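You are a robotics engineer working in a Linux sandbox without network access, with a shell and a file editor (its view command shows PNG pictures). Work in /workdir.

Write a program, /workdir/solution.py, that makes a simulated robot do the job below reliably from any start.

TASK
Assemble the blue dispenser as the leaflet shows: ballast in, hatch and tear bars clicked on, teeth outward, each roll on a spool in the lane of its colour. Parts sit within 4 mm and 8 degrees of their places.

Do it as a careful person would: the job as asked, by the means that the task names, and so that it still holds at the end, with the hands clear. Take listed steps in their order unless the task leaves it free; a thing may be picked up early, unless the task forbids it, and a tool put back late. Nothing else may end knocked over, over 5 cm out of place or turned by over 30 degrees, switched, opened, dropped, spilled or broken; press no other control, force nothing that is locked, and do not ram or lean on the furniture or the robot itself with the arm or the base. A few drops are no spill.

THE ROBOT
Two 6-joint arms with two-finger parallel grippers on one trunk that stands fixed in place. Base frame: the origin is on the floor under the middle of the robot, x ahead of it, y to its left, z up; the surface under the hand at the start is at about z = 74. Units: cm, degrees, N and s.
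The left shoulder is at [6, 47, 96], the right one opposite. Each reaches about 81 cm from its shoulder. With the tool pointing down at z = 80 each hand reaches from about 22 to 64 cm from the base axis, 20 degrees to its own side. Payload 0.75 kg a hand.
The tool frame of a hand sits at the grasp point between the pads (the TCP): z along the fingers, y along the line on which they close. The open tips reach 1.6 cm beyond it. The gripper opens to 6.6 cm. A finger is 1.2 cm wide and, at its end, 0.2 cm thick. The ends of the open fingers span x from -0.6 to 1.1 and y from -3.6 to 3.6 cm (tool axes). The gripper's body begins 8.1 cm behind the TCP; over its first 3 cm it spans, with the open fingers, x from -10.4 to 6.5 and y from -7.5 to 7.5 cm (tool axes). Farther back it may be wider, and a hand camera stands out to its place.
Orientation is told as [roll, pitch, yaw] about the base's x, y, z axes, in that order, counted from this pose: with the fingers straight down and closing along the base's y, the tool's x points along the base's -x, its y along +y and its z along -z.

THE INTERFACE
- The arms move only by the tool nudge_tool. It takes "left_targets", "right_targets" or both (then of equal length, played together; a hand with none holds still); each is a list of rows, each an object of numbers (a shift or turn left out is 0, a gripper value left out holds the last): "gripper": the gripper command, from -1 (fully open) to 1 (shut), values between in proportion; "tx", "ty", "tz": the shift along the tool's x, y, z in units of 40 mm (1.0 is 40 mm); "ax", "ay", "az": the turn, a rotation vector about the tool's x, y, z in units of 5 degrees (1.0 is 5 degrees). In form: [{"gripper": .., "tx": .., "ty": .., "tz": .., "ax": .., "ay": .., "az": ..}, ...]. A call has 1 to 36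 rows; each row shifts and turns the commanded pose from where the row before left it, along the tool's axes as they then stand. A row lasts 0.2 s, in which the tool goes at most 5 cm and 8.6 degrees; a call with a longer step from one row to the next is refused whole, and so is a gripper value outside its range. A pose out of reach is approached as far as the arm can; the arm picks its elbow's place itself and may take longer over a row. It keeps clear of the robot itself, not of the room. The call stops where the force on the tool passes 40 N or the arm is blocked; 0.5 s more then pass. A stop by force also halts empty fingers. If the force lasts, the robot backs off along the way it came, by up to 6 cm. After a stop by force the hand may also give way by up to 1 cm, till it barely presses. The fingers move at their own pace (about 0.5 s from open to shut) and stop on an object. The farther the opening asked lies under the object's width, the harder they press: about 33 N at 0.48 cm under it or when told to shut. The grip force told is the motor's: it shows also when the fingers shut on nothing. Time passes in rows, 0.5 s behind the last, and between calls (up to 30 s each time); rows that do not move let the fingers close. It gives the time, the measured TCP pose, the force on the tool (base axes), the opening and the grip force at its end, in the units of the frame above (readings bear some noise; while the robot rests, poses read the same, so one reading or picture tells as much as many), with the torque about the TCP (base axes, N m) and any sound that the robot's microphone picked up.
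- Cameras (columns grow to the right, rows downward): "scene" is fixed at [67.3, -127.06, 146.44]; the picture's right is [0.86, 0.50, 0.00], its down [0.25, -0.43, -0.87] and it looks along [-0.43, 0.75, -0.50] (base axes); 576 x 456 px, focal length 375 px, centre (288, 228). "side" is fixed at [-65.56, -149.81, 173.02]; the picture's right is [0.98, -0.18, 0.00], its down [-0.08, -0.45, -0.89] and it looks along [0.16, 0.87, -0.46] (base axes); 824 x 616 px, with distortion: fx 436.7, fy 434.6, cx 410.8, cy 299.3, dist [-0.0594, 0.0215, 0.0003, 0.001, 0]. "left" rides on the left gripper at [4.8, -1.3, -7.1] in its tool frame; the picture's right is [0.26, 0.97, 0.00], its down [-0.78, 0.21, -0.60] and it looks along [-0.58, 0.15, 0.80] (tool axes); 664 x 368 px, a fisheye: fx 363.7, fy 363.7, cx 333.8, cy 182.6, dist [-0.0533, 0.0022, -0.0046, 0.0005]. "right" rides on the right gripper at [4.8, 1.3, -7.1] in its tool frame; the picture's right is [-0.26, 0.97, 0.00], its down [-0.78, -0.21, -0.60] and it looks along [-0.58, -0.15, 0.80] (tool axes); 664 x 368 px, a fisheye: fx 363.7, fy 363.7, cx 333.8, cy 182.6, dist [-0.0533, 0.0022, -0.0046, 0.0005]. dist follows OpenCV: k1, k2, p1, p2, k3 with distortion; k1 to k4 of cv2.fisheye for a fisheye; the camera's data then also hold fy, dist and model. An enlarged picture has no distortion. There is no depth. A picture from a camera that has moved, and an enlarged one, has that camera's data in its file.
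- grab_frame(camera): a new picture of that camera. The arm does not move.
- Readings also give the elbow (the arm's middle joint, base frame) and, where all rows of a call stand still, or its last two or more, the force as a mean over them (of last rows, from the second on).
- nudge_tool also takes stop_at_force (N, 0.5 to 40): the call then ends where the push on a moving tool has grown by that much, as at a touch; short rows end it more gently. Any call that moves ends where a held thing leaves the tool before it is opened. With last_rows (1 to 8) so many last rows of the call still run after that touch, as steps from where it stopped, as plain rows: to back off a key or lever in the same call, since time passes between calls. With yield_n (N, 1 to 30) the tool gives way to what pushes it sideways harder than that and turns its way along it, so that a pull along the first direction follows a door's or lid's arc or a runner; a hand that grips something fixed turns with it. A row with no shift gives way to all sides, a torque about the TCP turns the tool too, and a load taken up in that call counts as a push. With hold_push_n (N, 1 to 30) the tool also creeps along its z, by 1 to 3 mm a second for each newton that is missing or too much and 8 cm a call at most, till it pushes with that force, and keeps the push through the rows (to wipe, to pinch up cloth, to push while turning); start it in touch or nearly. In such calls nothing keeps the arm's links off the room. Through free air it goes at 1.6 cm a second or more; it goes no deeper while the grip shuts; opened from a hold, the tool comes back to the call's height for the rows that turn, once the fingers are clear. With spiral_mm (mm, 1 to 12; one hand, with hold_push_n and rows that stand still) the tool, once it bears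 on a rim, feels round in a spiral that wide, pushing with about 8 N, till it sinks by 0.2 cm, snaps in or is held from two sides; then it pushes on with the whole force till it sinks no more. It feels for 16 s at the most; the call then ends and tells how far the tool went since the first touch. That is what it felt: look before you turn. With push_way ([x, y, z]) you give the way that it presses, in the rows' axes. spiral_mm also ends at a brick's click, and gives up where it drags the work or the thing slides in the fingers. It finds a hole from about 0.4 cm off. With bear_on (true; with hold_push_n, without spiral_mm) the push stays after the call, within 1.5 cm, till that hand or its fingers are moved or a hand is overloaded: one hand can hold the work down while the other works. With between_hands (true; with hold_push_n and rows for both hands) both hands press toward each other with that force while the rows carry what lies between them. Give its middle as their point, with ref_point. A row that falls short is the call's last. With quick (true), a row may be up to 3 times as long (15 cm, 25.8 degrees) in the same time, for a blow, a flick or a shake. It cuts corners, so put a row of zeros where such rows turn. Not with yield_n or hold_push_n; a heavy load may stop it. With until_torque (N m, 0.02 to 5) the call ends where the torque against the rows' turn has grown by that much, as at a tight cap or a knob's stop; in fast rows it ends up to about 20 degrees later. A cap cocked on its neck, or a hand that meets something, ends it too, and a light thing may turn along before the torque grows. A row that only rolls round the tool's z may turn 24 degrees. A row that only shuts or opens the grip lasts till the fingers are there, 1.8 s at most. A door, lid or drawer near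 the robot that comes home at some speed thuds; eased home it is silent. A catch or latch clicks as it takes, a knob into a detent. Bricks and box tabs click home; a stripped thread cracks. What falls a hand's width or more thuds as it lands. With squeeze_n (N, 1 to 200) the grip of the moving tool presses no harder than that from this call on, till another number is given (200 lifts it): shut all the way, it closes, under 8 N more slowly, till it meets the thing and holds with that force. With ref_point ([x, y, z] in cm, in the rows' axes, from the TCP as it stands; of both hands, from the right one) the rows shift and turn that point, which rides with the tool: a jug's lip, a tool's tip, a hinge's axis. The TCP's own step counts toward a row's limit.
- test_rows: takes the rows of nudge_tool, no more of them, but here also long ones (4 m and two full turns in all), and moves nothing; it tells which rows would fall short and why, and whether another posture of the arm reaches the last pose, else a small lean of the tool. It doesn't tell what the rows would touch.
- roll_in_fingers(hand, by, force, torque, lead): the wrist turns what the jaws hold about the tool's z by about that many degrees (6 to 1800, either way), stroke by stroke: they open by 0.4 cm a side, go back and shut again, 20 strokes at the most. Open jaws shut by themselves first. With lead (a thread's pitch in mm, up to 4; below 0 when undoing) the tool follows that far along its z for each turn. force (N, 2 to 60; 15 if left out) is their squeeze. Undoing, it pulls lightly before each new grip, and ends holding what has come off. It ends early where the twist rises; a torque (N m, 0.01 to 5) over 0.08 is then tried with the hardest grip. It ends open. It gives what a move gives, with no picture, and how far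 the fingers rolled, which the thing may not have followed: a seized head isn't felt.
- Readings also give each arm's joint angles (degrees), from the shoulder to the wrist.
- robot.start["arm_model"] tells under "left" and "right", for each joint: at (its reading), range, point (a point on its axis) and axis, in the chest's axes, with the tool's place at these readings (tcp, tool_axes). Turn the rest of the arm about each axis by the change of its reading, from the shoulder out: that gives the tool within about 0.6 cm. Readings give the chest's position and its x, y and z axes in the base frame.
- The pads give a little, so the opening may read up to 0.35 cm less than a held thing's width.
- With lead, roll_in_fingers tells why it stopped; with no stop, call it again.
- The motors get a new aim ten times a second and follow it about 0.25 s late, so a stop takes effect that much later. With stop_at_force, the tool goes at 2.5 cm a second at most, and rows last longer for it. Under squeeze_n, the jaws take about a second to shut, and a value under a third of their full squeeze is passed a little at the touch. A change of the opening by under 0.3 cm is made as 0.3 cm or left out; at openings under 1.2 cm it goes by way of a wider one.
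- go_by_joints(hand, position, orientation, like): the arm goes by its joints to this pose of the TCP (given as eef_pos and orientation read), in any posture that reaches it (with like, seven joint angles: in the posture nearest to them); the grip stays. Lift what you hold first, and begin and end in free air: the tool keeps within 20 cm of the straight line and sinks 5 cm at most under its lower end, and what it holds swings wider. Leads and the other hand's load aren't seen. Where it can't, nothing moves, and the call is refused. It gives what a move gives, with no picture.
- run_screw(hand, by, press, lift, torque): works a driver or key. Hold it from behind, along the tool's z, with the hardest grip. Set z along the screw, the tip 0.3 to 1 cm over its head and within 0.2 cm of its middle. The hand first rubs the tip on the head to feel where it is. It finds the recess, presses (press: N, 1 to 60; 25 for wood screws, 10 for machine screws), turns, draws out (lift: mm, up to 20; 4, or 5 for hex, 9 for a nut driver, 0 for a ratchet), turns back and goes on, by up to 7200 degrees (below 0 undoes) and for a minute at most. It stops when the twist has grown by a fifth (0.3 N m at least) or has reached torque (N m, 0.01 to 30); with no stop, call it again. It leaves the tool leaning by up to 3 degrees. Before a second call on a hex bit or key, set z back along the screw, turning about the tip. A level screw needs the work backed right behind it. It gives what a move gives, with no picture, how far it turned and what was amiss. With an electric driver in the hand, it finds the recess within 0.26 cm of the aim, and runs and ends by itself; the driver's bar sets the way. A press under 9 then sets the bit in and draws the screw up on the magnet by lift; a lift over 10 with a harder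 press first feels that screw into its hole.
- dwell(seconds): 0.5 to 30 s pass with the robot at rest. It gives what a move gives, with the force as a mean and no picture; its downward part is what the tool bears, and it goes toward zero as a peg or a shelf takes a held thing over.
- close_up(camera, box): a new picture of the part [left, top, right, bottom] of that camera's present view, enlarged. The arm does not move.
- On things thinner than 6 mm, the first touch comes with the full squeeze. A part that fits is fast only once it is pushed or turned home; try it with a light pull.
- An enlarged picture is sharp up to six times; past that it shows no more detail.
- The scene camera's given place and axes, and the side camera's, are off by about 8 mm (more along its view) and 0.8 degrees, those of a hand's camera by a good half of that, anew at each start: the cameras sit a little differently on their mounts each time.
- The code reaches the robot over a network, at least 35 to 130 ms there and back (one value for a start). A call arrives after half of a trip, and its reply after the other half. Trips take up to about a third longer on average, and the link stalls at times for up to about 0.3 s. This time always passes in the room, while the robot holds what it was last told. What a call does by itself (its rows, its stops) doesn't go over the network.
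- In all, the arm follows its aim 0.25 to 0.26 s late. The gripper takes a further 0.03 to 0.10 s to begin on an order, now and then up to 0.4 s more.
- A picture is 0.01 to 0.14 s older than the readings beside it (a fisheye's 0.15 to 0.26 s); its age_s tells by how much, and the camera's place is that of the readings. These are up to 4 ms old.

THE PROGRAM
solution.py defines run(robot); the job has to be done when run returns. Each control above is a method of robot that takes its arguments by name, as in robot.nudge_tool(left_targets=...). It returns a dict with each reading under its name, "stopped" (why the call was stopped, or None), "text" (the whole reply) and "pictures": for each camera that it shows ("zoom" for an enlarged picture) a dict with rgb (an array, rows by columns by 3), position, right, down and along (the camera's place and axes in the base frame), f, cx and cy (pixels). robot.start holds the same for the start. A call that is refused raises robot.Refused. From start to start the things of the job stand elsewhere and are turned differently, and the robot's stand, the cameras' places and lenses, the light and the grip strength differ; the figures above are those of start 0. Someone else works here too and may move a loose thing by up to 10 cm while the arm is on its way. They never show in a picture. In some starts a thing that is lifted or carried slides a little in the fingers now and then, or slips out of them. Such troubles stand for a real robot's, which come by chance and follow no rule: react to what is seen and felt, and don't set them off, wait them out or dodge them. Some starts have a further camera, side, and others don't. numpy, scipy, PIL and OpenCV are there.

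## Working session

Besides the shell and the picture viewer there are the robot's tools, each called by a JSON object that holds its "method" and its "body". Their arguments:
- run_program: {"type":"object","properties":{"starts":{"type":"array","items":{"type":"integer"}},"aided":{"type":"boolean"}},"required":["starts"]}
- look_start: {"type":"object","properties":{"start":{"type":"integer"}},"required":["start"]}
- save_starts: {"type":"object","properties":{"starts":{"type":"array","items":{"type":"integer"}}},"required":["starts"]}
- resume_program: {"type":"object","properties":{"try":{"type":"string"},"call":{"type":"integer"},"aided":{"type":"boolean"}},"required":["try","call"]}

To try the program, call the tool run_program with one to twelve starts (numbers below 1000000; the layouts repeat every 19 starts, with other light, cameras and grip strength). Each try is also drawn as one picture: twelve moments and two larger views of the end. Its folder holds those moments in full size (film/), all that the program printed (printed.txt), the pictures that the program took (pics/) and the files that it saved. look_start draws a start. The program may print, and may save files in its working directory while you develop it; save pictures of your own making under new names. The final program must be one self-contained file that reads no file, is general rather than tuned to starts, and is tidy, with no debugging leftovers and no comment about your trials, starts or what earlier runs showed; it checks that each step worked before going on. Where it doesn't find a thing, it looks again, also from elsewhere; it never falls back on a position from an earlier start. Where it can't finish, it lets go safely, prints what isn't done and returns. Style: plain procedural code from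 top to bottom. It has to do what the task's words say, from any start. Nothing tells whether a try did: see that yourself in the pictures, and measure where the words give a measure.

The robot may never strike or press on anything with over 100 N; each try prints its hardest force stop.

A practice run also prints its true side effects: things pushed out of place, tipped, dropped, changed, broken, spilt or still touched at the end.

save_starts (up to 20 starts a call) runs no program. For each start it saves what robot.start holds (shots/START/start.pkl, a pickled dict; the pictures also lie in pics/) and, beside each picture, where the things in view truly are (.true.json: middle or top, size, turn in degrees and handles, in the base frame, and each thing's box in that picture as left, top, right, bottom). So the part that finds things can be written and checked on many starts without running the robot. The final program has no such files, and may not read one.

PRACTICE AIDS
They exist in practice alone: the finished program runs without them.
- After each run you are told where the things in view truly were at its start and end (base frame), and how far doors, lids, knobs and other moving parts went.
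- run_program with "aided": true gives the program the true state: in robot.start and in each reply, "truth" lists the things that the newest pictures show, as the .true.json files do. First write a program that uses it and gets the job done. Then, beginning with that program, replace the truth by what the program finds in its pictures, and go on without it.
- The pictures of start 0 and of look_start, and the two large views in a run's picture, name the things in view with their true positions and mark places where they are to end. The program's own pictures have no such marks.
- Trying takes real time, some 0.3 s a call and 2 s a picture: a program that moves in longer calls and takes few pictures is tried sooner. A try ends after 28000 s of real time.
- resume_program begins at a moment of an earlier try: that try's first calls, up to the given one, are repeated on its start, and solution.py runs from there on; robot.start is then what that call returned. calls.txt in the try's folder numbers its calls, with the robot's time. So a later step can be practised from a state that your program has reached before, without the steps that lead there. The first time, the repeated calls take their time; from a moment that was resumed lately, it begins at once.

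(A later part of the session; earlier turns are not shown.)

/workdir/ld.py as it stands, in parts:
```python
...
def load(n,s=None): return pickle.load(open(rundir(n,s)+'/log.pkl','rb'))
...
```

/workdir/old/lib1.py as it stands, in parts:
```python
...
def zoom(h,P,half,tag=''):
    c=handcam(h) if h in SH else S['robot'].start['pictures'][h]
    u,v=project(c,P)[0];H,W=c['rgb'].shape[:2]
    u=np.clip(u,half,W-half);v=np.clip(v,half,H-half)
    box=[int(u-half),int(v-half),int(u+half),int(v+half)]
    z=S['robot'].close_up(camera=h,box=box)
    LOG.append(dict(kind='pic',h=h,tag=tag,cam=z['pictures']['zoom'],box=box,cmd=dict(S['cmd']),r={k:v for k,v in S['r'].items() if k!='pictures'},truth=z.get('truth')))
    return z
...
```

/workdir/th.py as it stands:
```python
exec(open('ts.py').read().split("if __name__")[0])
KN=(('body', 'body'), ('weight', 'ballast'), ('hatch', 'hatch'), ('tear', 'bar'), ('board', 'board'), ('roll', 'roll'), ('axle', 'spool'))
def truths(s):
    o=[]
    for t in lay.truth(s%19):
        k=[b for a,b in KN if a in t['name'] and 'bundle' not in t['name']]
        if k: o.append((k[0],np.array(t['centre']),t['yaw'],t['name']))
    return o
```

{"method": "run_program", "body": {"starts": [112,113,114,115,116,117,118,119,120,121,122,123]}}

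```text
start 112: the program ran to its end; ended at 1743 s after 778 calls; force stops 0; side effects: none; picture: runs/036_start112/film.png
truly, at the start (base frame, cm): blue dispenser body middle [44.4, -8.2, 78.6], turned 67.0 degrees; axle spool middle [34.3, 14.1, 76.7], turned 90.0 degrees; cream stay tape roll middle [34.6, -39.5, 75.5], turned 87.0 degrees; axle spool middle [44.3, 14.2, 76.7], turned 90.0 degrees; purple stay tape roll middle [60.9, 27.6, 75.5], turned 112.0 degrees; axle spool middle [54.3, 14.2, 76.7], turned 90.0 degrees; red stay tape roll middle [42.4, 29.7, 75.5], turned -128.0 degrees; iron ballast weight middle [69.4, -28.9, 75.0], turned -36.0 degrees; steel tear bar middle [39.1, -25.7, 74.5], turned 39.0 degrees; steel tear bar middle [52.3, -33.4, 74.5], turned 162.0 degrees; steel tear bar middle [44.2, -39.8, 74.5], turned -169.0 degrees; black ballast hatch middle [63.8, 7.0, 74.9], turned -115.0 degrees; spool board middle [44.3, 14.2, 74.6], turned -90.0 degrees
truly, at the end (base frame, cm): blue dispenser body middle [44.3, -8.4, 78.6], turned 65.0 degrees; axle spool middle [40.9, -6.7, 81.2], turned 155.0 degrees; cream stay tape roll middle [38.6, -11.9, 81.1], turned 156.0 degrees; axle spool middle [38.6, -11.9, 81.2], turned -24.0 degrees; purple stay tape roll middle [40.9, -6.7, 81.0], turned 155.0 degrees; axle spool middle [43.2, -1.9, 81.2], turned -24.0 degrees; red stay tape roll middle [43.2, -1.9, 81.0], turned -24.0 degrees; iron ballast weight middle [49.3, -10.6, 76.4], turned -115.0 degrees; steel tear bar middle [50.8, -17.6, 81.8], turned 65.0 degrees; steel tear bar middle [55.5, -7.4, 81.8], turned 66.0 degrees; steel tear bar middle [53.1, -12.5, 81.8], turned 66.0 degrees; black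 ballast hatch middle [49.2, -10.6, 78.5], turned 66.0 degrees; long partition middle [38.0, -63.9, 76.8], turned -92.0 degrees; long partition middle [42.5, -64.1, 76.8], turned -92.0 degrees; short partition middle [47.0, -64.3, 76.8], turned -92.0 degrees; slotted partition stand middle [47.0, -64.3, 75.0], turned -92.0 degrees
Looking again, as the spool is not where it was.
Looking again, as the spool does not go into the board.

start 113: the program ran to its end; ended at 998 s after 448 calls; force stops 0; side effects: none; picture: runs/036_start113/film.png
truly, at the start (base frame, cm): blue dispenser body middle [41.9, 2.3, 78.6], turned -99.0 degrees; axle spool middle [36.4, 20.0, 76.7], turned 87.0 degrees; cream stay tape roll middle [54.5, -30.5, 75.5], turned -63.0 degrees; axle spool middle [46.4, 19.5, 76.7], turned 87.0 degrees; purple stay tape roll middle [62.3, 33.4, 75.5], turned -39.0 degrees; axle spool middle [56.4, 19.0, 76.7], turned 87.0 degrees; red stay tape roll middle [34.2, 33.2, 75.5], turned -58.0 degrees; iron ballast weight middle [26.4, -22.9, 75.0], turned -70.0 degrees; steel tear bar middle [29.7, -11.9, 74.5], turned 96.0 degrees; steel tear bar middle [33.8, -38.1, 74.5], turned 82.0 degrees; steel tear bar middle [35.4, -26.8, 74.5], turned 106.0 degrees; black ballast hatch middle [56.4, -15.9, 74.9], turned -148.0 degrees; spool board middle [46.4, 19.5, 74.6], turned -93.0 degrees; dispenser leaflet middle [73.7, -0.5, 87.3], turned -90.0 degrees
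truly, at the end (base frame, cm): blue dispenser body middle [41.9, 2.3, 78.6], turned -99.0 degrees; axle spool middle [46.5, 7.4, 81.2], turned 171.0 degrees; cream stay tape roll middle [46.5, 7.4, 81.0], turned 171.0 degrees; axle spool middle [44.7, -3.8, 81.2], turned 171.0 degrees; purple stay tape roll middle [45.6, 1.7, 81.1], turned -9.0 degrees; axle spool middle [45.6, 1.7, 81.2], turned 171.0 degrees; red stay tape roll middle [44.7, -3.8, 81.1], turned 171.0 degrees; iron ballast weight middle [36.6, 3.2, 76.4], turned -99.0 degrees; steel tear bar middle [31.4, -1.7, 81.8], turned -99.0 degrees; steel tear bar middle [32.3, 3.8, 81.8], turned -99.0 degrees; steel tear bar middle [33.2, 9.3, 81.8], turned -99.0 degrees; black ballast hatch middle [36.6, 3.1, 78.5], turned -99.0 degrees; long partition middle [34.9, -59.7, 76.8], turned -91.0 degrees; long partition middle [39.4, -59.8, 76.8], turned -91.0 degrees; short partition middle [43.9, -59.8, 76.8], turned -91.0 degrees; slotted partition stand middle [43.9, -59.8, 75.0], turned -91.0 degrees

start 114: the program ran to its end; ended at 941 s after 453 calls; force stops 0; side effects: none; picture: runs/036_start114/film.png
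truly, at the start (base frame, cm): blue dispenser body middle [48.7, 1.8, 78.6], turned -71.0 degrees; axle spool middle [38.3, 17.6, 76.7], turned 97.0 degrees; cream stay tape roll middle [70.6, -33.5, 75.5], turned 12.0 degrees; axle spool middle [50.8, 33.2, 76.2], turned -39.0 degrees; purple stay tape roll middle [65.6, 34.3, 75.5], turned -18.0 degrees; axle spool middle [58.1, 19.9, 76.7], turned 97.0 degrees; red stay tape roll middle [30.3, 27.9, 75.5], turned 93.0 degrees; iron ballast weight middle [56.1, -29.0, 75.0], turned 65.0 degrees; steel tear bar middle [37.4, -25.6, 74.5], turned 122.0 degrees; steel tear bar middle [41.0, -14.9, 74.5], turned 68.0 degrees; steel tear bar middle [55.4, -17.6, 74.5], turned 159.0 degrees; black ballast hatch middle [65.8, -18.3, 74.9], turned 50.0 degrees; spool board middle [48.2, 18.8, 74.6], turned -83.0 degrees
truly, at the end (base frame, cm): blue dispenser body middle [48.5, 1.6, 78.6], turned -71.0 degrees; axle spool middle [50.1, 8.2, 81.2], turned -161.0 degrees; cream stay tape roll middle [50.1, 8.2, 81.1], turned -161.0 degrees; axle spool middle [53.8, -2.4, 81.2], turned -161.0 degrees; purple stay tape roll middle [52.0, 2.7, 81.1], turned 1.0 degrees; axle spool middle [52.0, 2.7, 81.2], turned -161.0 degrees; red stay tape roll middle [53.8, -2.4, 81.1], turned 17.0 degrees; iron ballast weight middle [43.4, -0.1, 76.4], turned 109.0 degrees; steel tear bar middle [41.1, -6.9, 81.8], turned -71.0 degrees; steel tear bar middle [37.4, 3.6, 81.8], turned -71.0 degrees; steel tear bar middle [39.3, -1.6, 81.8], turned -71.0 degrees; black ballast hatch middle [43.4, -0.2, 78.5], turned 109.0 degrees; long partition middle [50.4, -60.9, 76.8], turned -82.0 degrees; spool board middle [47.2, 19.1, 74.6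], turned -84.0 degrees; long partition middle [54.9, -60.2, 76.8], turned -82.0 degrees; short partition middle [59.3, -59.6, 76.8], turned -82.0 degrees

start 115: the program ran to its end; ended at 1298 s after 579 calls; force stops 0; side effects: none; picture: runs/036_start115/film.png
truly, at the start (base frame, cm): blue dispenser body middle [52.6, -4.6, 78.6], turned -119.0 degrees; axle spool middle [32.7, 3.2, 76.2], turned -172.0 degrees; cream stay tape roll middle [49.4, -38.4, 75.5], turned -5.0 degrees; axle spool middle [55.6, 23.0, 76.2], turned 55.0 degrees; purple stay tape roll middle [71.2, 22.4, 75.5], turned 4.0 degrees; axle spool middle [59.0, 11.5, 76.7], turned 80.0 degrees; red stay tape roll middle [37.2, 28.4, 75.5], turned 44.0 degrees; iron ballast weight middle [53.0, -23.8, 75.0], turned 34.0 degrees; steel tear bar middle [27.2, -10.5, 74.5], turned 9.0 degrees; steel tear bar middle [60.3, -34.3, 74.5], turned -85.0 degrees; steel tear bar middle [41.0, -20.8, 74.5], turned -143.0 degrees; black ballast hatch middle [31.0, -38.7, 74.9], turned -51.0 degrees; spool board middle [49.1, 13.2, 74.6], turned -100.0 degrees
truly, at the end (base frame, cm): blue dispenser body middle [52.5, -4.6, 78.6], turned -118.0 degrees; axle spool middle [53.1, -11.3, 81.2], turned -28.0 degrees; cream stay tape roll middle [58.4, -1.7, 81.0], turned 151.0 degrees; axle spool middle [55.7, -6.6, 81.2], turned 151.0 degrees; purple stay tape roll middle [55.8, -6.5, 81.1], turned -29.0 degrees; axle spool middle [58.4, -1.7, 81.2], turned -28.0 degrees; red stay tape roll middle [53.1, -11.3, 81.0], turned 153.0 degrees; iron ballast weight middle [47.9, -2.1, 76.4], turned 62.0 degrees; steel tear bar middle [41.3, -5.0, 81.8], turned -118.0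 degrees; steel tear bar middle [43.9, 0.0, 81.8], turned -118.0 degrees; steel tear bar middle [46.6, 4.9, 81.8], turned -119.0 degrees; black ballast hatch middle [47.8, -2.1, 78.5], turned -118.0 degrees; long partition middle [27.2, -62.5, 76.8], turned -100.0 degrees; long partition middle [31.7, -63.2, 76.8], turned -100.0 degrees; short partition middle [36.1, -64.0, 76.8], turned -100.0 degrees; slotted partition stand middle [36.1, -64.0, 75.0], turned -100.0 degrees
Looking again, as the roll is not where it was.

start 116: the program ran to its end; ended at 982 s after 468 calls; force stops 1, the hardest at 49 N; side effects: none; picture: runs/036_start116/film.png
truly, at the start (base frame, cm): blue dispenser body middle [50.1, -2.2, 78.6], turned -97.0 degrees; axle spool middle [45.2, 15.3, 76.7], turned 89.0 degrees; cream stay tape roll middle [73.4, -35.3, 75.5], turned -127.0 degrees; axle spool middle [55.2, 15.0, 76.7], turned 89.0 degrees; purple stay tape roll middle [56.6, 27.5, 75.5], turned 81.0 degrees; axle spool middle [65.2, 14.8, 76.7], turned 89.0 degrees; red stay tape roll middle [40.2, 29.2, 75.5], turned 120.0 degrees; iron ballast weight middle [59.1, -20.6, 75.0], turned -99.0 degrees; steel tear bar middle [50.2, -18.9, 74.5], turned 128.0 degrees; steel tear bar middle [52.0, -31.3, 74.5], turned 127.0 degrees; steel tear bar middle [48.1, -43.7, 74.5], turned 169.0 degrees; black ballast hatch middle [41.0, -22.1, 74.9], turned 101.0 degrees; spool board middle [55.2, 15.0, 74.6], turned -91.0 degrees
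truly, at the end (base frame, cm): blue dispenser body middle [49.9, -2.4, 78.6], turned -96.0 degrees; axle spool middle [54.3, 2.9, 81.2], turned 174.0 degrees; cream stay tape roll middle [54.4, 2.9, 81.0], turned -6.0 degrees; axle spool middle [53.7, -2.6, 81.2], turned 174.0 degrees; purple stay tape roll middle [53.7, -2.6, 81.1], turned 174.0 degrees; axle spool middle [53.1, -8.2, 81.2], turned 174.0 degrees; red stay tape roll middle [53.1, -8.3, 81.1], turned 175.0 degrees; iron ballast weight middle [44.7, -1.7, 76.4], turned -97.0 degrees; steel tear bar middle [40.3, -1.3, 81.8], turned -96.0 degrees; steel tear bar middle [40.9, 4.2, 81.8], turned -96.0 degrees; steel tear bar middle [39.7, -6.9, 81.8], turned -96.0 degrees; black ballast hatch middle [44.6, -1.8, 78.5], turned 84.0 degrees; long partition middle [44.0, -64.0, 76.8], turned -91.0 degrees; long partition middle [48.5, -64.0, 76.8], turned -91.0 degrees; short partition middle [53.0, -64.1, 76.8], turned -91.0 degrees; slotted partition stand middle [53.0, -64.1, 75.0], turned -91.0 degrees

start 117: the program ran to its end; ended at 916 s after 436 calls; force stops 0; side effects: none; picture: runs/036_start117/film.png
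truly, at the start (base frame, cm): blue dispenser body middle [47.0, -9.1, 78.6], turned -78.0 degrees; axle spool middle [36.9, 5.8, 76.7], turned 101.0 degrees; cream stay tape roll middle [51.2, -31.1, 75.5], turned -36.0 degrees; axle spool middle [46.8, 7.7, 76.7], turned 101.0 degrees; purple stay tape roll middle [55.9, 21.9, 75.5], turned 83.0 degrees; axle spool middle [56.6, 9.5, 76.7], turned 101.0 degrees; red stay tape roll middle [31.2, 18.3, 75.5], turned 97.0 degrees; iron ballast weight middle [31.6, -11.7, 75.0], turned 83.0 degrees; steel tear bar middle [40.0, -34.3, 74.5], turned -16.0 degrees; steel tear bar middle [62.9, -24.5, 74.5], turned 172.0 degrees; steel tear bar middle [33.9, -28.5, 74.5], turned -79.0 degrees; black ballast hatch middle [61.1, -49.5, 74.9], turned 165.0 degrees; spool board middle [46.8, 7.7, 74.6], turned -79.0 degrees
truly, at the end (base frame, cm): blue dispenser body middle [47.0, -9.1, 78.6], turned -78.0 degrees; axle spool middle [49.5, -2.6, 81.2], turned -168.0 degrees; cream stay tape roll middle [49.5, -2.6, 81.0], turned -168.0 degrees; axle spool middle [50.6, -8.5, 81.2], turned -167.0 degrees; purple stay tape roll middle [50.6, -8.5, 81.1], turned -167.0 degrees; axle spool middle [51.8, -13.7, 81.2], turned -167.0 degrees; red stay tape roll middle [51.8, -13.8, 81.0], turned 13.0 degrees; iron ballast weight middle [41.6, -10.1, 76.4], turned 102.0 degrees; steel tear bar middle [37.4, -11.1, 81.8], turned -78.0 degrees; steel tear bar middle [36.3, -5.6, 81.8], turned -78.0 degrees; steel tear bar middle [38.6, -16.6, 81.8], turned -78.0 degrees; black ballast hatch middle [41.7, -10.2, 78.5], turned -78.0 degrees; long partition middle [48.8, -70.7, 76.8], turned -81.0 degrees; long partition middle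 [53.3, -70.0, 76.8], turned -81.0 degrees

start 118: the program ran to its end; ended at 1398 s after 638 calls; force stops 0; side effects: none; picture: runs/036_start118/film.png
truly, at the start (base frame, cm): blue dispenser body middle [50.7, -0.3, 78.6], turned -99.0 degrees; axle spool middle [43.5, 17.7, 76.7], turned 80.0 degrees; cream stay tape roll middle [52.8, -31.3, 75.5], turned -24.0 degrees; axle spool middle [34.3, 9.2, 76.2], turned -98.0 degrees; purple stay tape roll middle [62.9, 26.4, 75.5], turned 176.0 degrees; axle spool middle [63.3, 14.4, 76.7], turned 80.0 degrees; red stay tape roll middle [40.7, 31.1, 75.5], turned -6.0 degrees; iron ballast weight middle [37.2, -29.5, 75.0], turned 133.0 degrees; steel tear bar middle [37.3, -18.9, 74.5], turned 110.0 degrees; steel tear bar middle [30.6, -17.7, 74.5], turned 82.0 degrees; steel tear bar middle [38.1, -12.2, 74.5], turned -110.0 degrees; black ballast hatch middle [65.5, -9.6, 74.9], turned 79.0 degrees; spool board middle [53.4, 16.1, 74.6], turned -100.0 degrees
truly, at the end (base frame, cm): blue dispenser body middle [50.2, -0.7, 78.6], turned -97.0 degrees; axle spool middle [54.6, 4.6, 81.2], turned -7.0 degrees; cream stay tape roll middle [54.6, 4.6, 81.0], turned -7.0 degrees; axle spool middle [53.2, -6.8, 81.2], turned 175.0 degrees; purple stay tape roll middle [53.9, -0.9, 81.0], turned 173.0 degrees; axle spool middle [53.9, -1.0, 81.2], turned 173.0 degrees; red stay tape roll middle [53.2, -6.8, 81.1], turned -6.0 degrees; iron ballast weight middle [44.9, 0.0, 76.4], turned -97.0 degrees; steel tear bar middle [40.5, 0.5, 81.8], turned -97.0 degrees; steel tear bar middle [39.9, -5.1, 81.8], turned -97.0 degrees; steel tear bar middle [41.2, 6.0, 81.8], turned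 -97.0 degrees; black ballast hatch middle [44.9, -0.1, 78.5], turned 83.0 degrees; long partition middle [30.0, -60.0, 76.8], turned -101.0 degrees; long partition middle [34.5, -60.9, 76.8], turned -101.0 degrees; short partition middle [38.9, -61.7, 76.8], turned -101.0 degrees; slotted partition stand middle [38.9, -61.7, 75.0], turned -101.0 degrees
Looking again, as the ballast slipped out of the fingers.

start 119: the program ran to its end; ended at 1237 s after 524 calls; force stops 0; side effects: none; picture: runs/036_start119/film.png
truly, at the start (base frame, cm): blue dispenser body middle [52.4, -20.2, 78.6], turned 104.0 degrees; axle spool middle [36.9, -4.2, 76.7], turned 95.0 degrees; cream stay tape roll middle [70.8, -42.8, 75.5], turned -68.0 degrees; axle spool middle [46.9, -3.3, 76.7], turned 95.0 degrees; purple stay tape roll middle [55.6, 11.2, 75.5], turned 8.0 degrees; axle spool middle [56.9, -2.5, 76.7], turned 95.0 degrees; red stay tape roll middle [33.4, 7.8, 75.5], turned 179.0 degrees; iron ballast weight middle [68.1, -60.6, 75.0], turned -19.0 degrees; steel tear bar middle [60.3, -40.8, 74.5], turned -45.0 degrees; steel tear bar middle [68.6, -31.1, 74.5], turned -69.0 degrees; steel tear bar middle [54.6, -36.4, 74.5], turned -172.0 degrees; black ballast hatch middle [51.7, -55.1, 74.9], turned -10.0 degrees; spool board middle [46.9, -3.3, 74.6], turned -85.0 degrees
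truly, at the end (base frame, cm): blue dispenser body middle [52.3, -20.2, 78.6], turned 104.0 degrees; axle spool middle [48.6, -21.2, 81.2], turned 14.0 degrees; cream stay tape roll middle [49.9, -26.4, 81.0], turned -166.0 degrees; axle spool middle [49.9, -26.4, 81.2], turned 14.0 degrees; purple stay tape roll middle [48.6, -21.2, 81.0], turned 14.0 degrees; axle spool middle [47.3, -15.7, 81.2], turned 13.0 degrees; red stay tape roll middle [47.3, -15.7, 81.0], turned 14.0 degrees; iron ballast weight middle [57.5, -18.9, 76.4], turned 104.0 degrees; steel tear bar middle [61.7, -17.9, 81.8], turned 105.0 degrees; steel tear bar middle [60.4, -12.5, 81.8], turned 104.0 degrees; steel tear bar middle [63.1, -23.3, 81.8], turned 104.0 degrees; black ballast hatch middle [57.5, -18.9, 78.5], turned -76.0 degrees
Looking again, as the hatch is not where it was.
Looking again, as the roll slipped out of the fingers.

start 120: the program ran to its end; ended at 928 s after 443 calls; force stops 0; side effects: none; picture: runs/036_start120/film.png
truly, at the start (base frame, cm): blue dispenser body middle [56.8, -13.8, 78.6], turned -66.0 degrees; axle spool middle [38.1, 5.2, 76.7], turned 98.0 degrees; cream stay tape roll middle [73.5, -39.4, 75.5], turned 164.0 degrees; axle spool middle [48.0, 6.6, 76.7], turned 98.0 degrees; purple stay tape roll middle [46.0, 19.0, 75.5], turned 11.0 degrees; axle spool middle [58.4, 24.5, 76.2], turned -21.0 degrees; red stay tape roll middle [32.4, 17.1, 75.5], turned -157.0 degrees; iron ballast weight middle [40.9, -29.7, 75.0], turned 47.0 degrees; steel tear bar middle [52.6, -40.9, 74.5], turned -131.0 degrees; steel tear bar middle [39.8, -12.9, 74.5], turned 47.0 degrees; steel tear bar middle [56.7, -49.4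, 74.5], turned 131.0 degrees; black ballast hatch middle [59.2, -29.8, 74.9], turned 4.0 degrees; spool board middle [48.0, 6.6, 74.6], turned -82.0 degrees
truly, at the end (base frame, cm): blue dispenser body middle [56.3, -14.1, 78.6], turned -66.0 degrees; axle spool middle [57.5, -7.5, 81.2], turned 24.0 degrees; cream stay tape roll middle [57.5, -7.5, 81.1], turned -156.0 degrees; axle spool middle [59.7, -12.5, 81.2], turned 24.0 degrees; purple stay tape roll middle [59.6, -12.5, 81.0], turned -156.0 degrees; axle spool middle [62.0, -17.6, 81.2], turned 24.0 degrees; red stay tape roll middle [62.0, -17.6, 81.1], turned -156.0 degrees; iron ballast weight middle [51.4, -16.3, 76.4], turned -66.0 degrees; steel tear bar middle [45.1, -13.0, 81.8], turned -66.0 degrees; steel tear bar middle [49.7, -23.2, 81.8], turned -66.0 degrees; steel tear bar middle [47.4, -18.1, 81.8], turned -65.0 degrees; black ballast hatch middle [51.4, -16.3, 78.5], turned 114.0 degrees

start 121: the program ran to its end; ended at 1394 s after 608 calls; force stops 0; side effects: none; picture: runs/036_start121/film.png
truly, at the start (base frame, cm): blue dispenser body middle [53.1, 4.9, 78.6], turned -88.0 degrees; axle spool middle [34.7, -3.5, 76.2], turned -179.0 degrees; cream stay tape roll middle [62.8, -37.0, 75.5], turned -34.0 degrees; axle spool middle [41.9, 20.3, 76.7], turned 98.0 degrees; purple stay tape roll middle [56.8, 33.8, 75.5], turned -177.0 degrees; axle spool middle [51.8, 21.6, 76.7], turned 98.0 degrees; red stay tape roll middle [37.7, 34.3, 75.5], turned -28.0 degrees; iron ballast weight middle [44.5, -20.4, 75.0], turned 99.0 degrees; steel tear bar middle [53.9, -10.8, 74.5], turned 103.0 degrees; steel tear bar middle [48.0, -8.8, 74.5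], turned -142.0 degrees; steel tear bar middle [31.6, -15.2, 74.5], turned 72.0 degrees; black ballast hatch middle [55.9, -18.4, 74.9], turned -149.0 degrees; spool board middle [41.9, 20.3, 74.6], turned -82.0 degrees
truly, at the end (base frame, cm): blue dispenser body middle [53.2, 4.9, 78.6], turned -88.0 degrees; axle spool middle [57.0, -0.4, 81.2], turned 2.0 degrees; cream stay tape roll middle [56.9, 10.6, 81.1], turned -179.0 degrees; axle spool middle [56.9, 10.6, 81.2], turned -178.0 degrees; purple stay tape roll middle [56.9, 5.2, 81.0], turned -178.0 degrees; axle spool middle [57.0, 5.1, 81.2], turned 1.0 degrees; red stay tape roll middle [57.0, -0.4, 81.1], turned -178.0 degrees; iron ballast weight middle [47.9, 4.8, 76.4], turned 92.0 degrees; steel tear bar middle [43.5, 4.6, 81.8], turned -88.0 degrees; steel tear bar middle [43.3, 10.2, 81.8], turned -89.0 degrees; steel tear bar middle [43.6, -1.0, 81.8], turned -88.0 degrees; black ballast hatch middle [47.9, 4.7, 78.5], turned -88.0 degrees; long partition middle [40.3, -58.7, 76.8], turned -88.0 degrees; long partition middle [44.8, -58.5, 76.8], turned -88.0 degrees; spool board middle [40.7, 20.7, 74.6], turned -81.0 degrees; short partition middle [49.3, -58.4, 76.8], turned -88.0 degrees

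start 122: the program ran to its end; ended at 1315 s after 576 calls; force stops 0; side effects: none; picture: runs/036_start122/film.png
truly, at the start (base frame, cm): blue dispenser body middle [38.7, -7.7, 78.6], turned -100.0 degrees; axle spool middle [35.1, 12.0, 76.7], turned 73.0 degrees; cream stay tape roll middle [50.8, -47.4, 75.5], turned -94.0 degrees; axle spool middle [44.7, 9.0, 76.7], turned 73.0 degrees; purple stay tape roll middle [70.2, 19.7, 75.5], turned 145.0 degrees; axle spool middle [54.2, 6.0, 76.7], turned 73.0 degrees; red stay tape roll middle [43.1, 23.8, 75.5], turned 127.0 degrees; iron ballast weight middle [50.1, -31.1, 75.0], turned 23.0 degrees; steel tear bar middle [52.6, -16.0, 74.5], turned 93.0 degrees; steel tear bar middle [39.7, -41.7, 74.5], turned 85.0 degrees; steel tear bar middle [36.3, -25.0, 74.5], turned -138.0 degrees; black ballast hatch middle [32.7, -37.3, 74.9], turned -98.0 degrees; dispenser leaflet middle [70.8, -14.4, 87.3], turned -101.0 degrees; spool board middle [44.7, 9.0, 74.6], turned -107.0 degrees
truly, at the end (base frame, cm): blue dispenser body middle [38.5, -7.9, 78.6], turned -99.0 degrees; axle spool middle [43.2, -2.8, 81.2], turned 171.0 degrees; cream stay tape roll middle [43.2, -2.7, 81.1], turned 171.0 degrees; axle spool middle [41.5, -13.8, 81.2], turned -9.0 degrees; purple stay tape roll middle [42.3, -8.4, 81.0], turned 171.0 degrees; axle spool middle [42.3, -8.4, 81.2], turned 171.0 degrees; red stay tape roll middle [41.4, -13.9, 81.0], turned 171.0 degrees; iron ballast weight middle [33.3, -7.2, 76.4], turned 81.0 degrees; steel tear bar middle [28.9, -6.4, 81.8], turned -99.0 degrees; steel tear bar middle [29.8, -0.9, 81.8], turned -99.0 degrees; steel tear bar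 middle [28.1, -11.9, 81.8], turned -99.0 degrees; black ballast hatch middle [33.2, -7.1, 78.5], turned -99.0 degrees; long partition middle [24.0, -65.0, 76.8], turned -101.0 degrees; long partition middle [28.4, -65.9, 76.8], turned -101.0 degrees; short partition middle [32.8, -66.8, 76.8], turned -101.0 degrees; short partition middle [37.2, -67.7, 76.8], turned -101.0 degrees
Looking again, as the ballast slipped out of the fingers.
Looking again, as the roll slipped out of the fingers.
Looking again, as the roll slipped out of the fingers.

start 123: the program ran to its end; ended at 1406 s after 272 calls; force stops 0; side effects: none; picture: runs/036_start123/film.png
truly, at the start (base frame, cm): blue dispenser body middle [42.9, -0.1, 78.6], turned -83.0 degrees; axle spool middle [28.9, 14.5, 76.7], turned 93.0 degrees; cream stay tape roll middle [51.9, -40.3, 75.5], turned 179.0 degrees; axle spool middle [38.9, 15.1, 76.7], turned 93.0 degrees; purple stay tape roll middle [55.8, 32.3, 75.5], turned 149.0 degrees; axle spool middle [48.9, 15.7, 76.7], turned 93.0 degrees; red stay tape roll middle [29.7, 26.0, 75.5], turned -84.0 degrees; iron ballast weight middle [34.5, -32.2, 75.0], turned -164.0 degrees; steel tear bar middle [60.6, -16.8, 74.5], turned 140.0 degrees; steel tear bar middle [59.7, -7.8, 74.5], turned -27.0 degrees; steel tear bar middle [41.8, -23.7, 74.5], turned 71.0 degrees; black ballast hatch middle [48.6, -19.7, 74.9], turned 105.0 degrees; spool board middle [38.9, 15.1, 74.6], turned -87.0 degrees
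truly, at the end (base frame, cm): blue dispenser body middle [37.4, -2.8, 78.6], turned -82.0 degrees; axle spool middle [28.9, 14.5, 76.7], turned 93.0 degrees; cream stay tape roll middle [51.9, -40.3, 75.5], turned 179.0 degrees; axle spool middle [38.9, 15.1, 76.7], turned 93.0 degrees; purple stay tape roll middle [55.8, 32.3, 75.5], turned 149.0 degrees; axle spool middle [48.9, 15.7, 76.7], turned 93.0 degrees; red stay tape roll middle [29.7, 26.0, 75.5], turned -84.0 degrees; iron ballast weight middle [34.5, -32.2, 75.0], turned -164.0 degrees; steel tear bar middle [60.6, -16.8, 74.5], turned 140.0 degrees; steel tear bar middle [59.7, -7.8, 74.5], turned -27.0 degrees; steel tear bar middle [41.8, -23.7, 74.5], turned 71.0 degrees; black ballast hatch middle [48.6, -19.7, 74.9], turned 105.0 degrees; long partition middle [42.3, -62.7, 76.8], turned -84.0 degrees; long partition middle [46.8, -62.2, 76.8], turned -84.0 degrees; spool board middle [38.9, 15.1, 74.6], turned -87.0 degrees; short partition middle [51.3, -61.7, 76.8], turned -84.0 degrees
Looking again, as the ballast could not be brought to its place.
Looking again, as the ballast could not be brought to its place.
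Looking again, as a pose is out of the left arm's reach.
Looking again, as the ballast could not be brought to its place.
Looking again, as the ballast is not where it was.
Looking again, as a pose is out of the left arm's reach.
Stopped, as a step failed again and again. Not done: the ballast, the hatch, a tear bar, a tear bar, a tear bar, the roll of lane 1, the roll of lane 2, the roll of lane 3.
```

View /workdir/runs/036_start123/film.png

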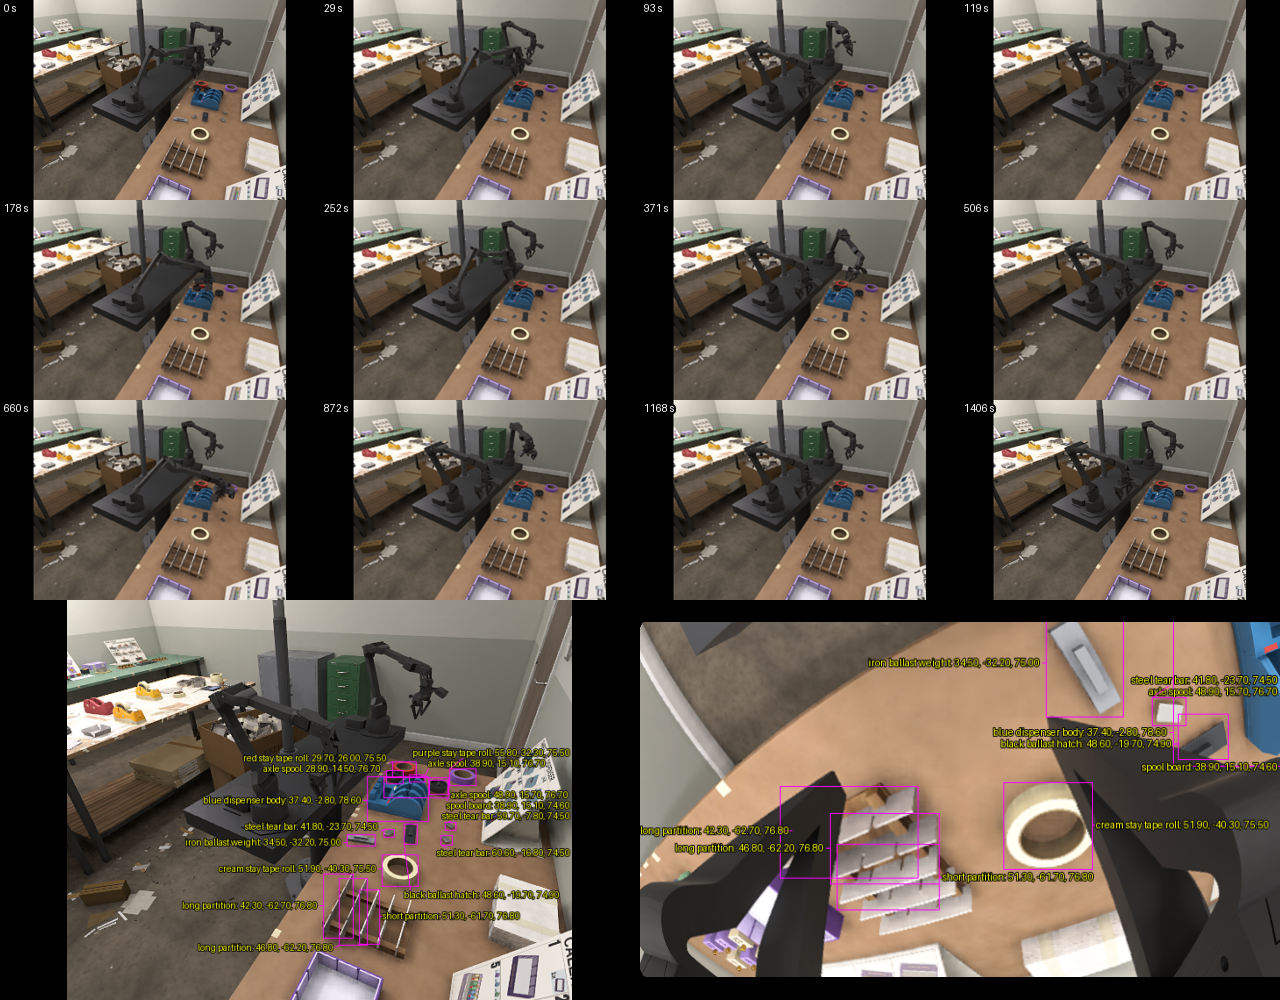

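```bash
cd /workdir && d=runs/036_start123; cat $d/calls.txt | awk '{printf "%s:%s:%s ",$1,$2,substr($4,1,1)}'; echo; python3 - <<'E'
import json,glob
fs=sorted(glob.glob('/workdir/runs/036_start123/pics/*zoom.json'))
for f in fs:
    j=json.load(open(f)); print(f[-13:], [round(x,1) for x in j['position']],[round(x,2) for x in j['along']])
E
cat fake.py | head -50
```

```text
1:3.1:n 2:7.5:n 3:7.7:g 4:10.2:n 5:10.3:c 6:18.1:n 7:18.2:c 8:20.1:n 9:20.2:c 10:23.5:n 11:23.6:c 12:26.4:n 13:26.6:c 14:29.2:n 15:29.3:c 16:31.8:n 17:31.9:c 18:33.8:n 19:33.9:c 20:38.4:n 21:42.7:n 22:42.8:c 23:45.1:n 24:45.2:c 25:48.5:n 26:48.6:c 27:50.6:n 28:50.7:c 29:54.2:n 30:54.3:c 31:57.8:n 32:57.9:c 33:60.0:n 34:60.1:c 35:93.3:n 36:93.4:g 37:95.5:n 38:95.6:g 39:101.1:n 40:101.2:g 41:106.5:n 42:106.7:g 43:110.0:n 44:110.0:g 45:112.1:n 46:112.2:g 47:119.1:n 48:123.4:n 49:123.5:g 50:125.5:n 51:125.7:g 52:128.1:n 53:128.2:g 54:130.5:n 55:130.6:g 56:132.9:n 57:133.0:g 58:135.1:n 59:135.2:g 60:137.4:n 61:137.5:g 62:139.6:n 63:139.7:g 64:143.6:n 65:143.7:g 66:177.5:n 67:177.6:c 68:194.2:n 69:194.3:c 70:216.3:n 71:216.4:c 72:234.5:n 73:234.6:c 74:252.4:n 75:252.5:c 76:285.0:n 77:285.1:c 78:300.6:n 79:300.7:c 80:325.3:n 81:328.8:n 82:328.9:c 83:348.8:n 84:348.9:c 85:370.5:n 86:370.6:c 87:398.5:n 88:398.6:c 89:420.5:n 90:420.6:c 91:439.9:n 92:440.0:c 93:461.9:n 94:462.0:c 95:477.9:n 96:478.1:c 97:506.3:n 98:509.7:n 99:509.9:c 100:524.7:n 101:524.8:c 102:546.9:n 103:547.0:c 104:578.2:n 105:578.3:c 106:593.4:n 107:593.5:c 108:625.9:n 109:626.0:c 110:641.1:n 111:641.2:c 112:660.3:n 113:660.4:c 114:676.5:n 115:676.6:c 116:707.0:n 117:707.1:c 118:723.6:n 119:726.2:n 120:726.3:c 121:740.6:n 122:740.8:c 123:759.8:n 124:759.9:c 125:775.5:n 126:775.6:c 127:794.4:n 128:798.0:n 129:798.1:c 130:826.5:n 131:834.3:n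 132:835.5:n 133:835.7:c 134:869.9:n 135:871.7:n 136:871.8:g 137:873.9:n 138:874.0:g 139:876.3:n 140:876.4:g 141:878.7:n 142:878.8:g 143:880.9:n 144:881.0:g 145:884.0:n 146:884.1:g 147:889.8:n 148:893.6:n 149:893.8:g 150:896.0:n 151:896.1:g 152:898.2:n 153:898.3:g 154:900.2:n 155:900.3:g 156:902.2:n 157:902.3:g 158:904.5:n 159:904.7:g 160:906.9:n 161:907.0:g 162:909.3:n 163:909.4:g 164:911.7:n 165:911.8:g 166:933.0:n 167:933.1:c 168:949.1:n 169:949.2:c 170:982.5:n 171:982.6:c 172:998.9:n 173:999.0:c 174:1033.4:n 175:1035.9:n 176:1036.1:g 177:1039.0:n 178:1039.1:g 179:1041.8:n 180:1041.9:g 181:1044.2:n 182:1044.3:g 183:1047.2:n 184:1047.3:g 185:1049.4:n 186:1049.5:g 187:1051.4:n 188:1051.5:g 189:1053.8:n 190:1054.0:g 191:1057.6:n 192:1061.1:n 193:1061.2:g 194:1063.3:n 195:1063.4:g 196:1066.5:n 197:1066.5:g 198:1068.6:n 199:1068.7:g 200:1070.4:n 201:1070.5:g 202:1073.2:n 203:1073.3:g 204:1076.2:n 205:1076.3:g 206:1078.6:n 207:1078.7:g 208:1081.1:n 209:1081.2:g 210:1099.4:n 211:1099.5:c 212:1117.6:n 213:1117.7:c 214:1150.1:n 215:1150.2:c 216:1168.1:n 217:1172.8:n 218:1172.9:c 219:1207.7:n 220:1212.0:n 221:1212.1:c 222:1226.6:n 223:1226.7:c 224:1254.6:n 225:1254.7:c 226:1270.1:n 227:1270.2:c 228:1304.5:n 229:1307.0:n 230:1307.1:g 231:1309.5:n 232:1309.6:g 233:1312.1:n 234:1312.2:g 235:1315.5:n 236:1315.6:g 237:1317.9:n 238:1318.0:g 239:1320.0:n 240:1320.2:g 241:1324.2:n 242:1327.7:n 243:1327.8:g 244:1330.3:n 245:1330.4:g 246:1332.6:n 247:1333.0:g 248:1335.4:n 249:1335.6:g 250:1338.2:n 251:1338.3:g 252:1340.8:n 253:1340.9:g 254:1343.4:n 255:1343.5:g 256:1345.8:n 257:1345.9:g 258:1348.2:n 259:1348.3:g 260:1353.4:n 261:1353.5:g 262:1355.8:n 263:1355.9:c 264:1384.2:n 265:1389.4:n 266:1389.5:c 267:1395.5:n 268:1398.1:n 269:1398.2:g 270:1400.5:n 271:1400.6:g 272:1405.5:n 
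006_zoom.json [32.0, 3.3, 107.0] [0.35, -0.29, -0.89]
009_zoom.json [38.4, -13.6, 105.8] [0.26, 0.52, -0.82]
011_zoom.json [35.2, -8.2, 98.0] [0.44, 0.43, -0.79]
014_zoom.json [32.6, -9.2, 101.3] [0.54, 0.28, -0.79]
016_zoom.json [29.1, -7.1, 104.9] [0.54, 0.06, -0.84]
019_zoom.json [27.9, 1.8, 104.0] [0.62, -0.17, -0.77]
021_zoom.json [37.1, 2.1, 99.5] [0.32, -0.28, -0.91]
023_zoom.json [33.6, 3.1, 98.5] [0.45, -0.34, -0.83]
027_zoom.json [32.3, -3.1, 106.4] [0.39, 0.22, -0.89]
030_zoom.json [28.2, 4.4, 105.2] [0.56, -0.05, -0.83]
032_zoom.json [31.8, 10.8, 104.2] [0.5, -0.36, -0.79]
035_zoom.json [34.9, 5.8, 98.6] [0.49, -0.33, -0.81]
037_zoom.json [34.6, 11.1, 105.6] [0.26, -0.53, -0.81]
040_zoom.json [48.4, 8.8, 98.1] [-0.34, -0.5, -0.79]
042_zoom.json [44.2, 8.5, 99.5] [-0.18, -0.43, -0.88]
084_zoom.json [39.1, -3.3, 98.3] [0.04, -0.15, -0.99]
087_zoom.json [29.5, -0.7, 99.5] [0.61, -0.32, -0.72]
090_zoom.json [39.7, -2.3, 98.7] [-0.0, -0.16, -0.99]
093_zoom.json [38.3, -1.2, 98.7] [0.1, -0.2, -0.97]
096_zoom.json [23.3, 2.0, 99.0] [0.6, -0.37, -0.71]
099_zoom.json [38.5, -2.5, 98.5] [0.05, -0.14, -0.99]
102_zoom.json [28.1, -5.5, 94.9] [0.65, -0.22, -0.73]
106_zoom.json [38.0, 9.7, 97.4] [0.14, 0.12, -0.98]
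109_zoom.json [26.3, 7.1, 99.5] [0.71, -0.04, -0.7]
112_zoom.json [38.1, 9.2, 98.3] [0.12, 0.12, -0.99]
115_zoom.json [33.4, 9.3, 94.5] [0.64, -0.08, -0.77]
118_zoom.json [38.2, 9.0, 98.7] [0.07, 0.15, -0.99]
120_zoom.json [27.4, 3.9, 94.9] [0.66, 0.16, -0.73]
123_zoom.json [39.7, 8.0, 99.0] [-0.02, 0.2, -0.98]
125_zoom.json [23.6, -0.5, 94.1] [0.66, 0.22, -0.72]
129_zoom.json [49.0, -16.9, 97.8] [0.06, -0.15, -0.99]
131_zoom.json [49.7, -17.9, 98.8] [0.03, -0.1, -0.99]
134_zoom.json [37.7, -15.5, 94.0] [0.62, -0.28, -0.73]
137_zoom.json [48.5, -16.0, 98.5] [0.04, -0.18, -0.98]
139_zoom.json [39.9, -10.1, 95.1] [0.44, -0.54, -0.72]
142_zoom.json [58.9, -8.8, 97.7] [0.08, -0.06, -0.99]
144_zoom.json [57.8, -8.6, 98.9] [0.47, -0.01, -0.88]
147_zoom.json [58.7, -9.7, 98.0] [0.08, -0.02, -1.0]
149_zoom.json [48.7, -8.9, 94.4] [0.55, -0.16, -0.82]
152_zoom.json [60.4, -17.2, 98.5] [0.03, -0.08, -1.0]
155_zoom.json [23.4, 22.9, 98.4] [0.18, 0.09, -0.98]
157_zoom.json [13.5, 12.1, 97.9] [0.53, 0.39, -0.75]
160_zoom.json [62.0, 34.4, 97.4] [-0.01, 0.14, -0.99]
162_zoom.json [56.2, 25.8, 100.4] [0.28, 0.64, -0.72]
165_zoom.json [32.8, -5.0, 97.9] [0.04, -0.12, -0.99]
170_zoom.json [50.9, 10.7, 88.5] [-0.67, -0.38, -0.64]
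206_zoom.json [53.9, -38.9, 99.0] [-0.1, -0.15, -0.98]
208_zoom.json [43.7, -31.0, 94.9] [0.35, -0.59, -0.73]
211_zoom.json [65.1, -11.0, 96.2] [0.11, 0.03, -0.99]
213_zoom.json [60.7, -9.8, 94.2] [0.49, -0.22, -0.84]
253_zoom.json [68.6, -16.4, 96.8] [0.07, 0.13, -0.99]
255_zoom.json [63.0, -9.4, 92.5] [0.58, -0.18, -0.79]
257_zoom.json [63.7, -9.3, 95.0] [0.32, 0.18, -0.93]
261_zoom.json [61.4, 4.8, 92.9] [0.5, -0.11, -0.86]
264_zoom.json [59.2, -13.1, 96.5] [0.08, -0.14, -0.99]
266_zoom.json [50.3, -10.2, 94.5] [0.47, -0.45, -0.76]
269_zoom.json [56.2, -4.9, 97.5] [0.14, -0.12, -0.98]
271_zoom.json [47.9, -8.7, 94.7] [0.62, -0.12, -0.78]
308_zoom.json [30.7, 1.6, 108.2] [0.33, -0.32, -0.89]
311_zoom.json [30.3, 3.9, 84.7] [0.83, 0.2, -0.53]
# dry run of single functions with a perfect stand-in robot, to catch slips of the pen
exec(open('th.py').read())
def setup(run,s,cp):
    L=setup_run(run,s,cp)
    for h in HANDS:
        if ARM[h]['lens']['rgb'] is None: ARM[h]['lens']['rgb']=np.zeros((368,664,0))
    return L
def nudge(hand,rows,**o):
    a=ARM[hand];a['q']=a['command'].copy()
    if 'gripper' in rows[0]: a['opening']=(1-rows[0]['gripper'])*3.3
    if o: print('   nudge',o)
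def follow(hand,path,opening=None,**o):
    ARM[hand]['q']=ARM[hand]['command']=np.array(path[-1]);print('  go',hand,tool(hand)[:3,3],tool(hand)[:3,2],len(path))
    if opening is not None: ARM[hand]['opening']=opening
def settle(*a,**k): return 0
def close_view(*a,**k): return None
def see_held(*a,**k): pass
def see_standing(t,p): return t['T']
```

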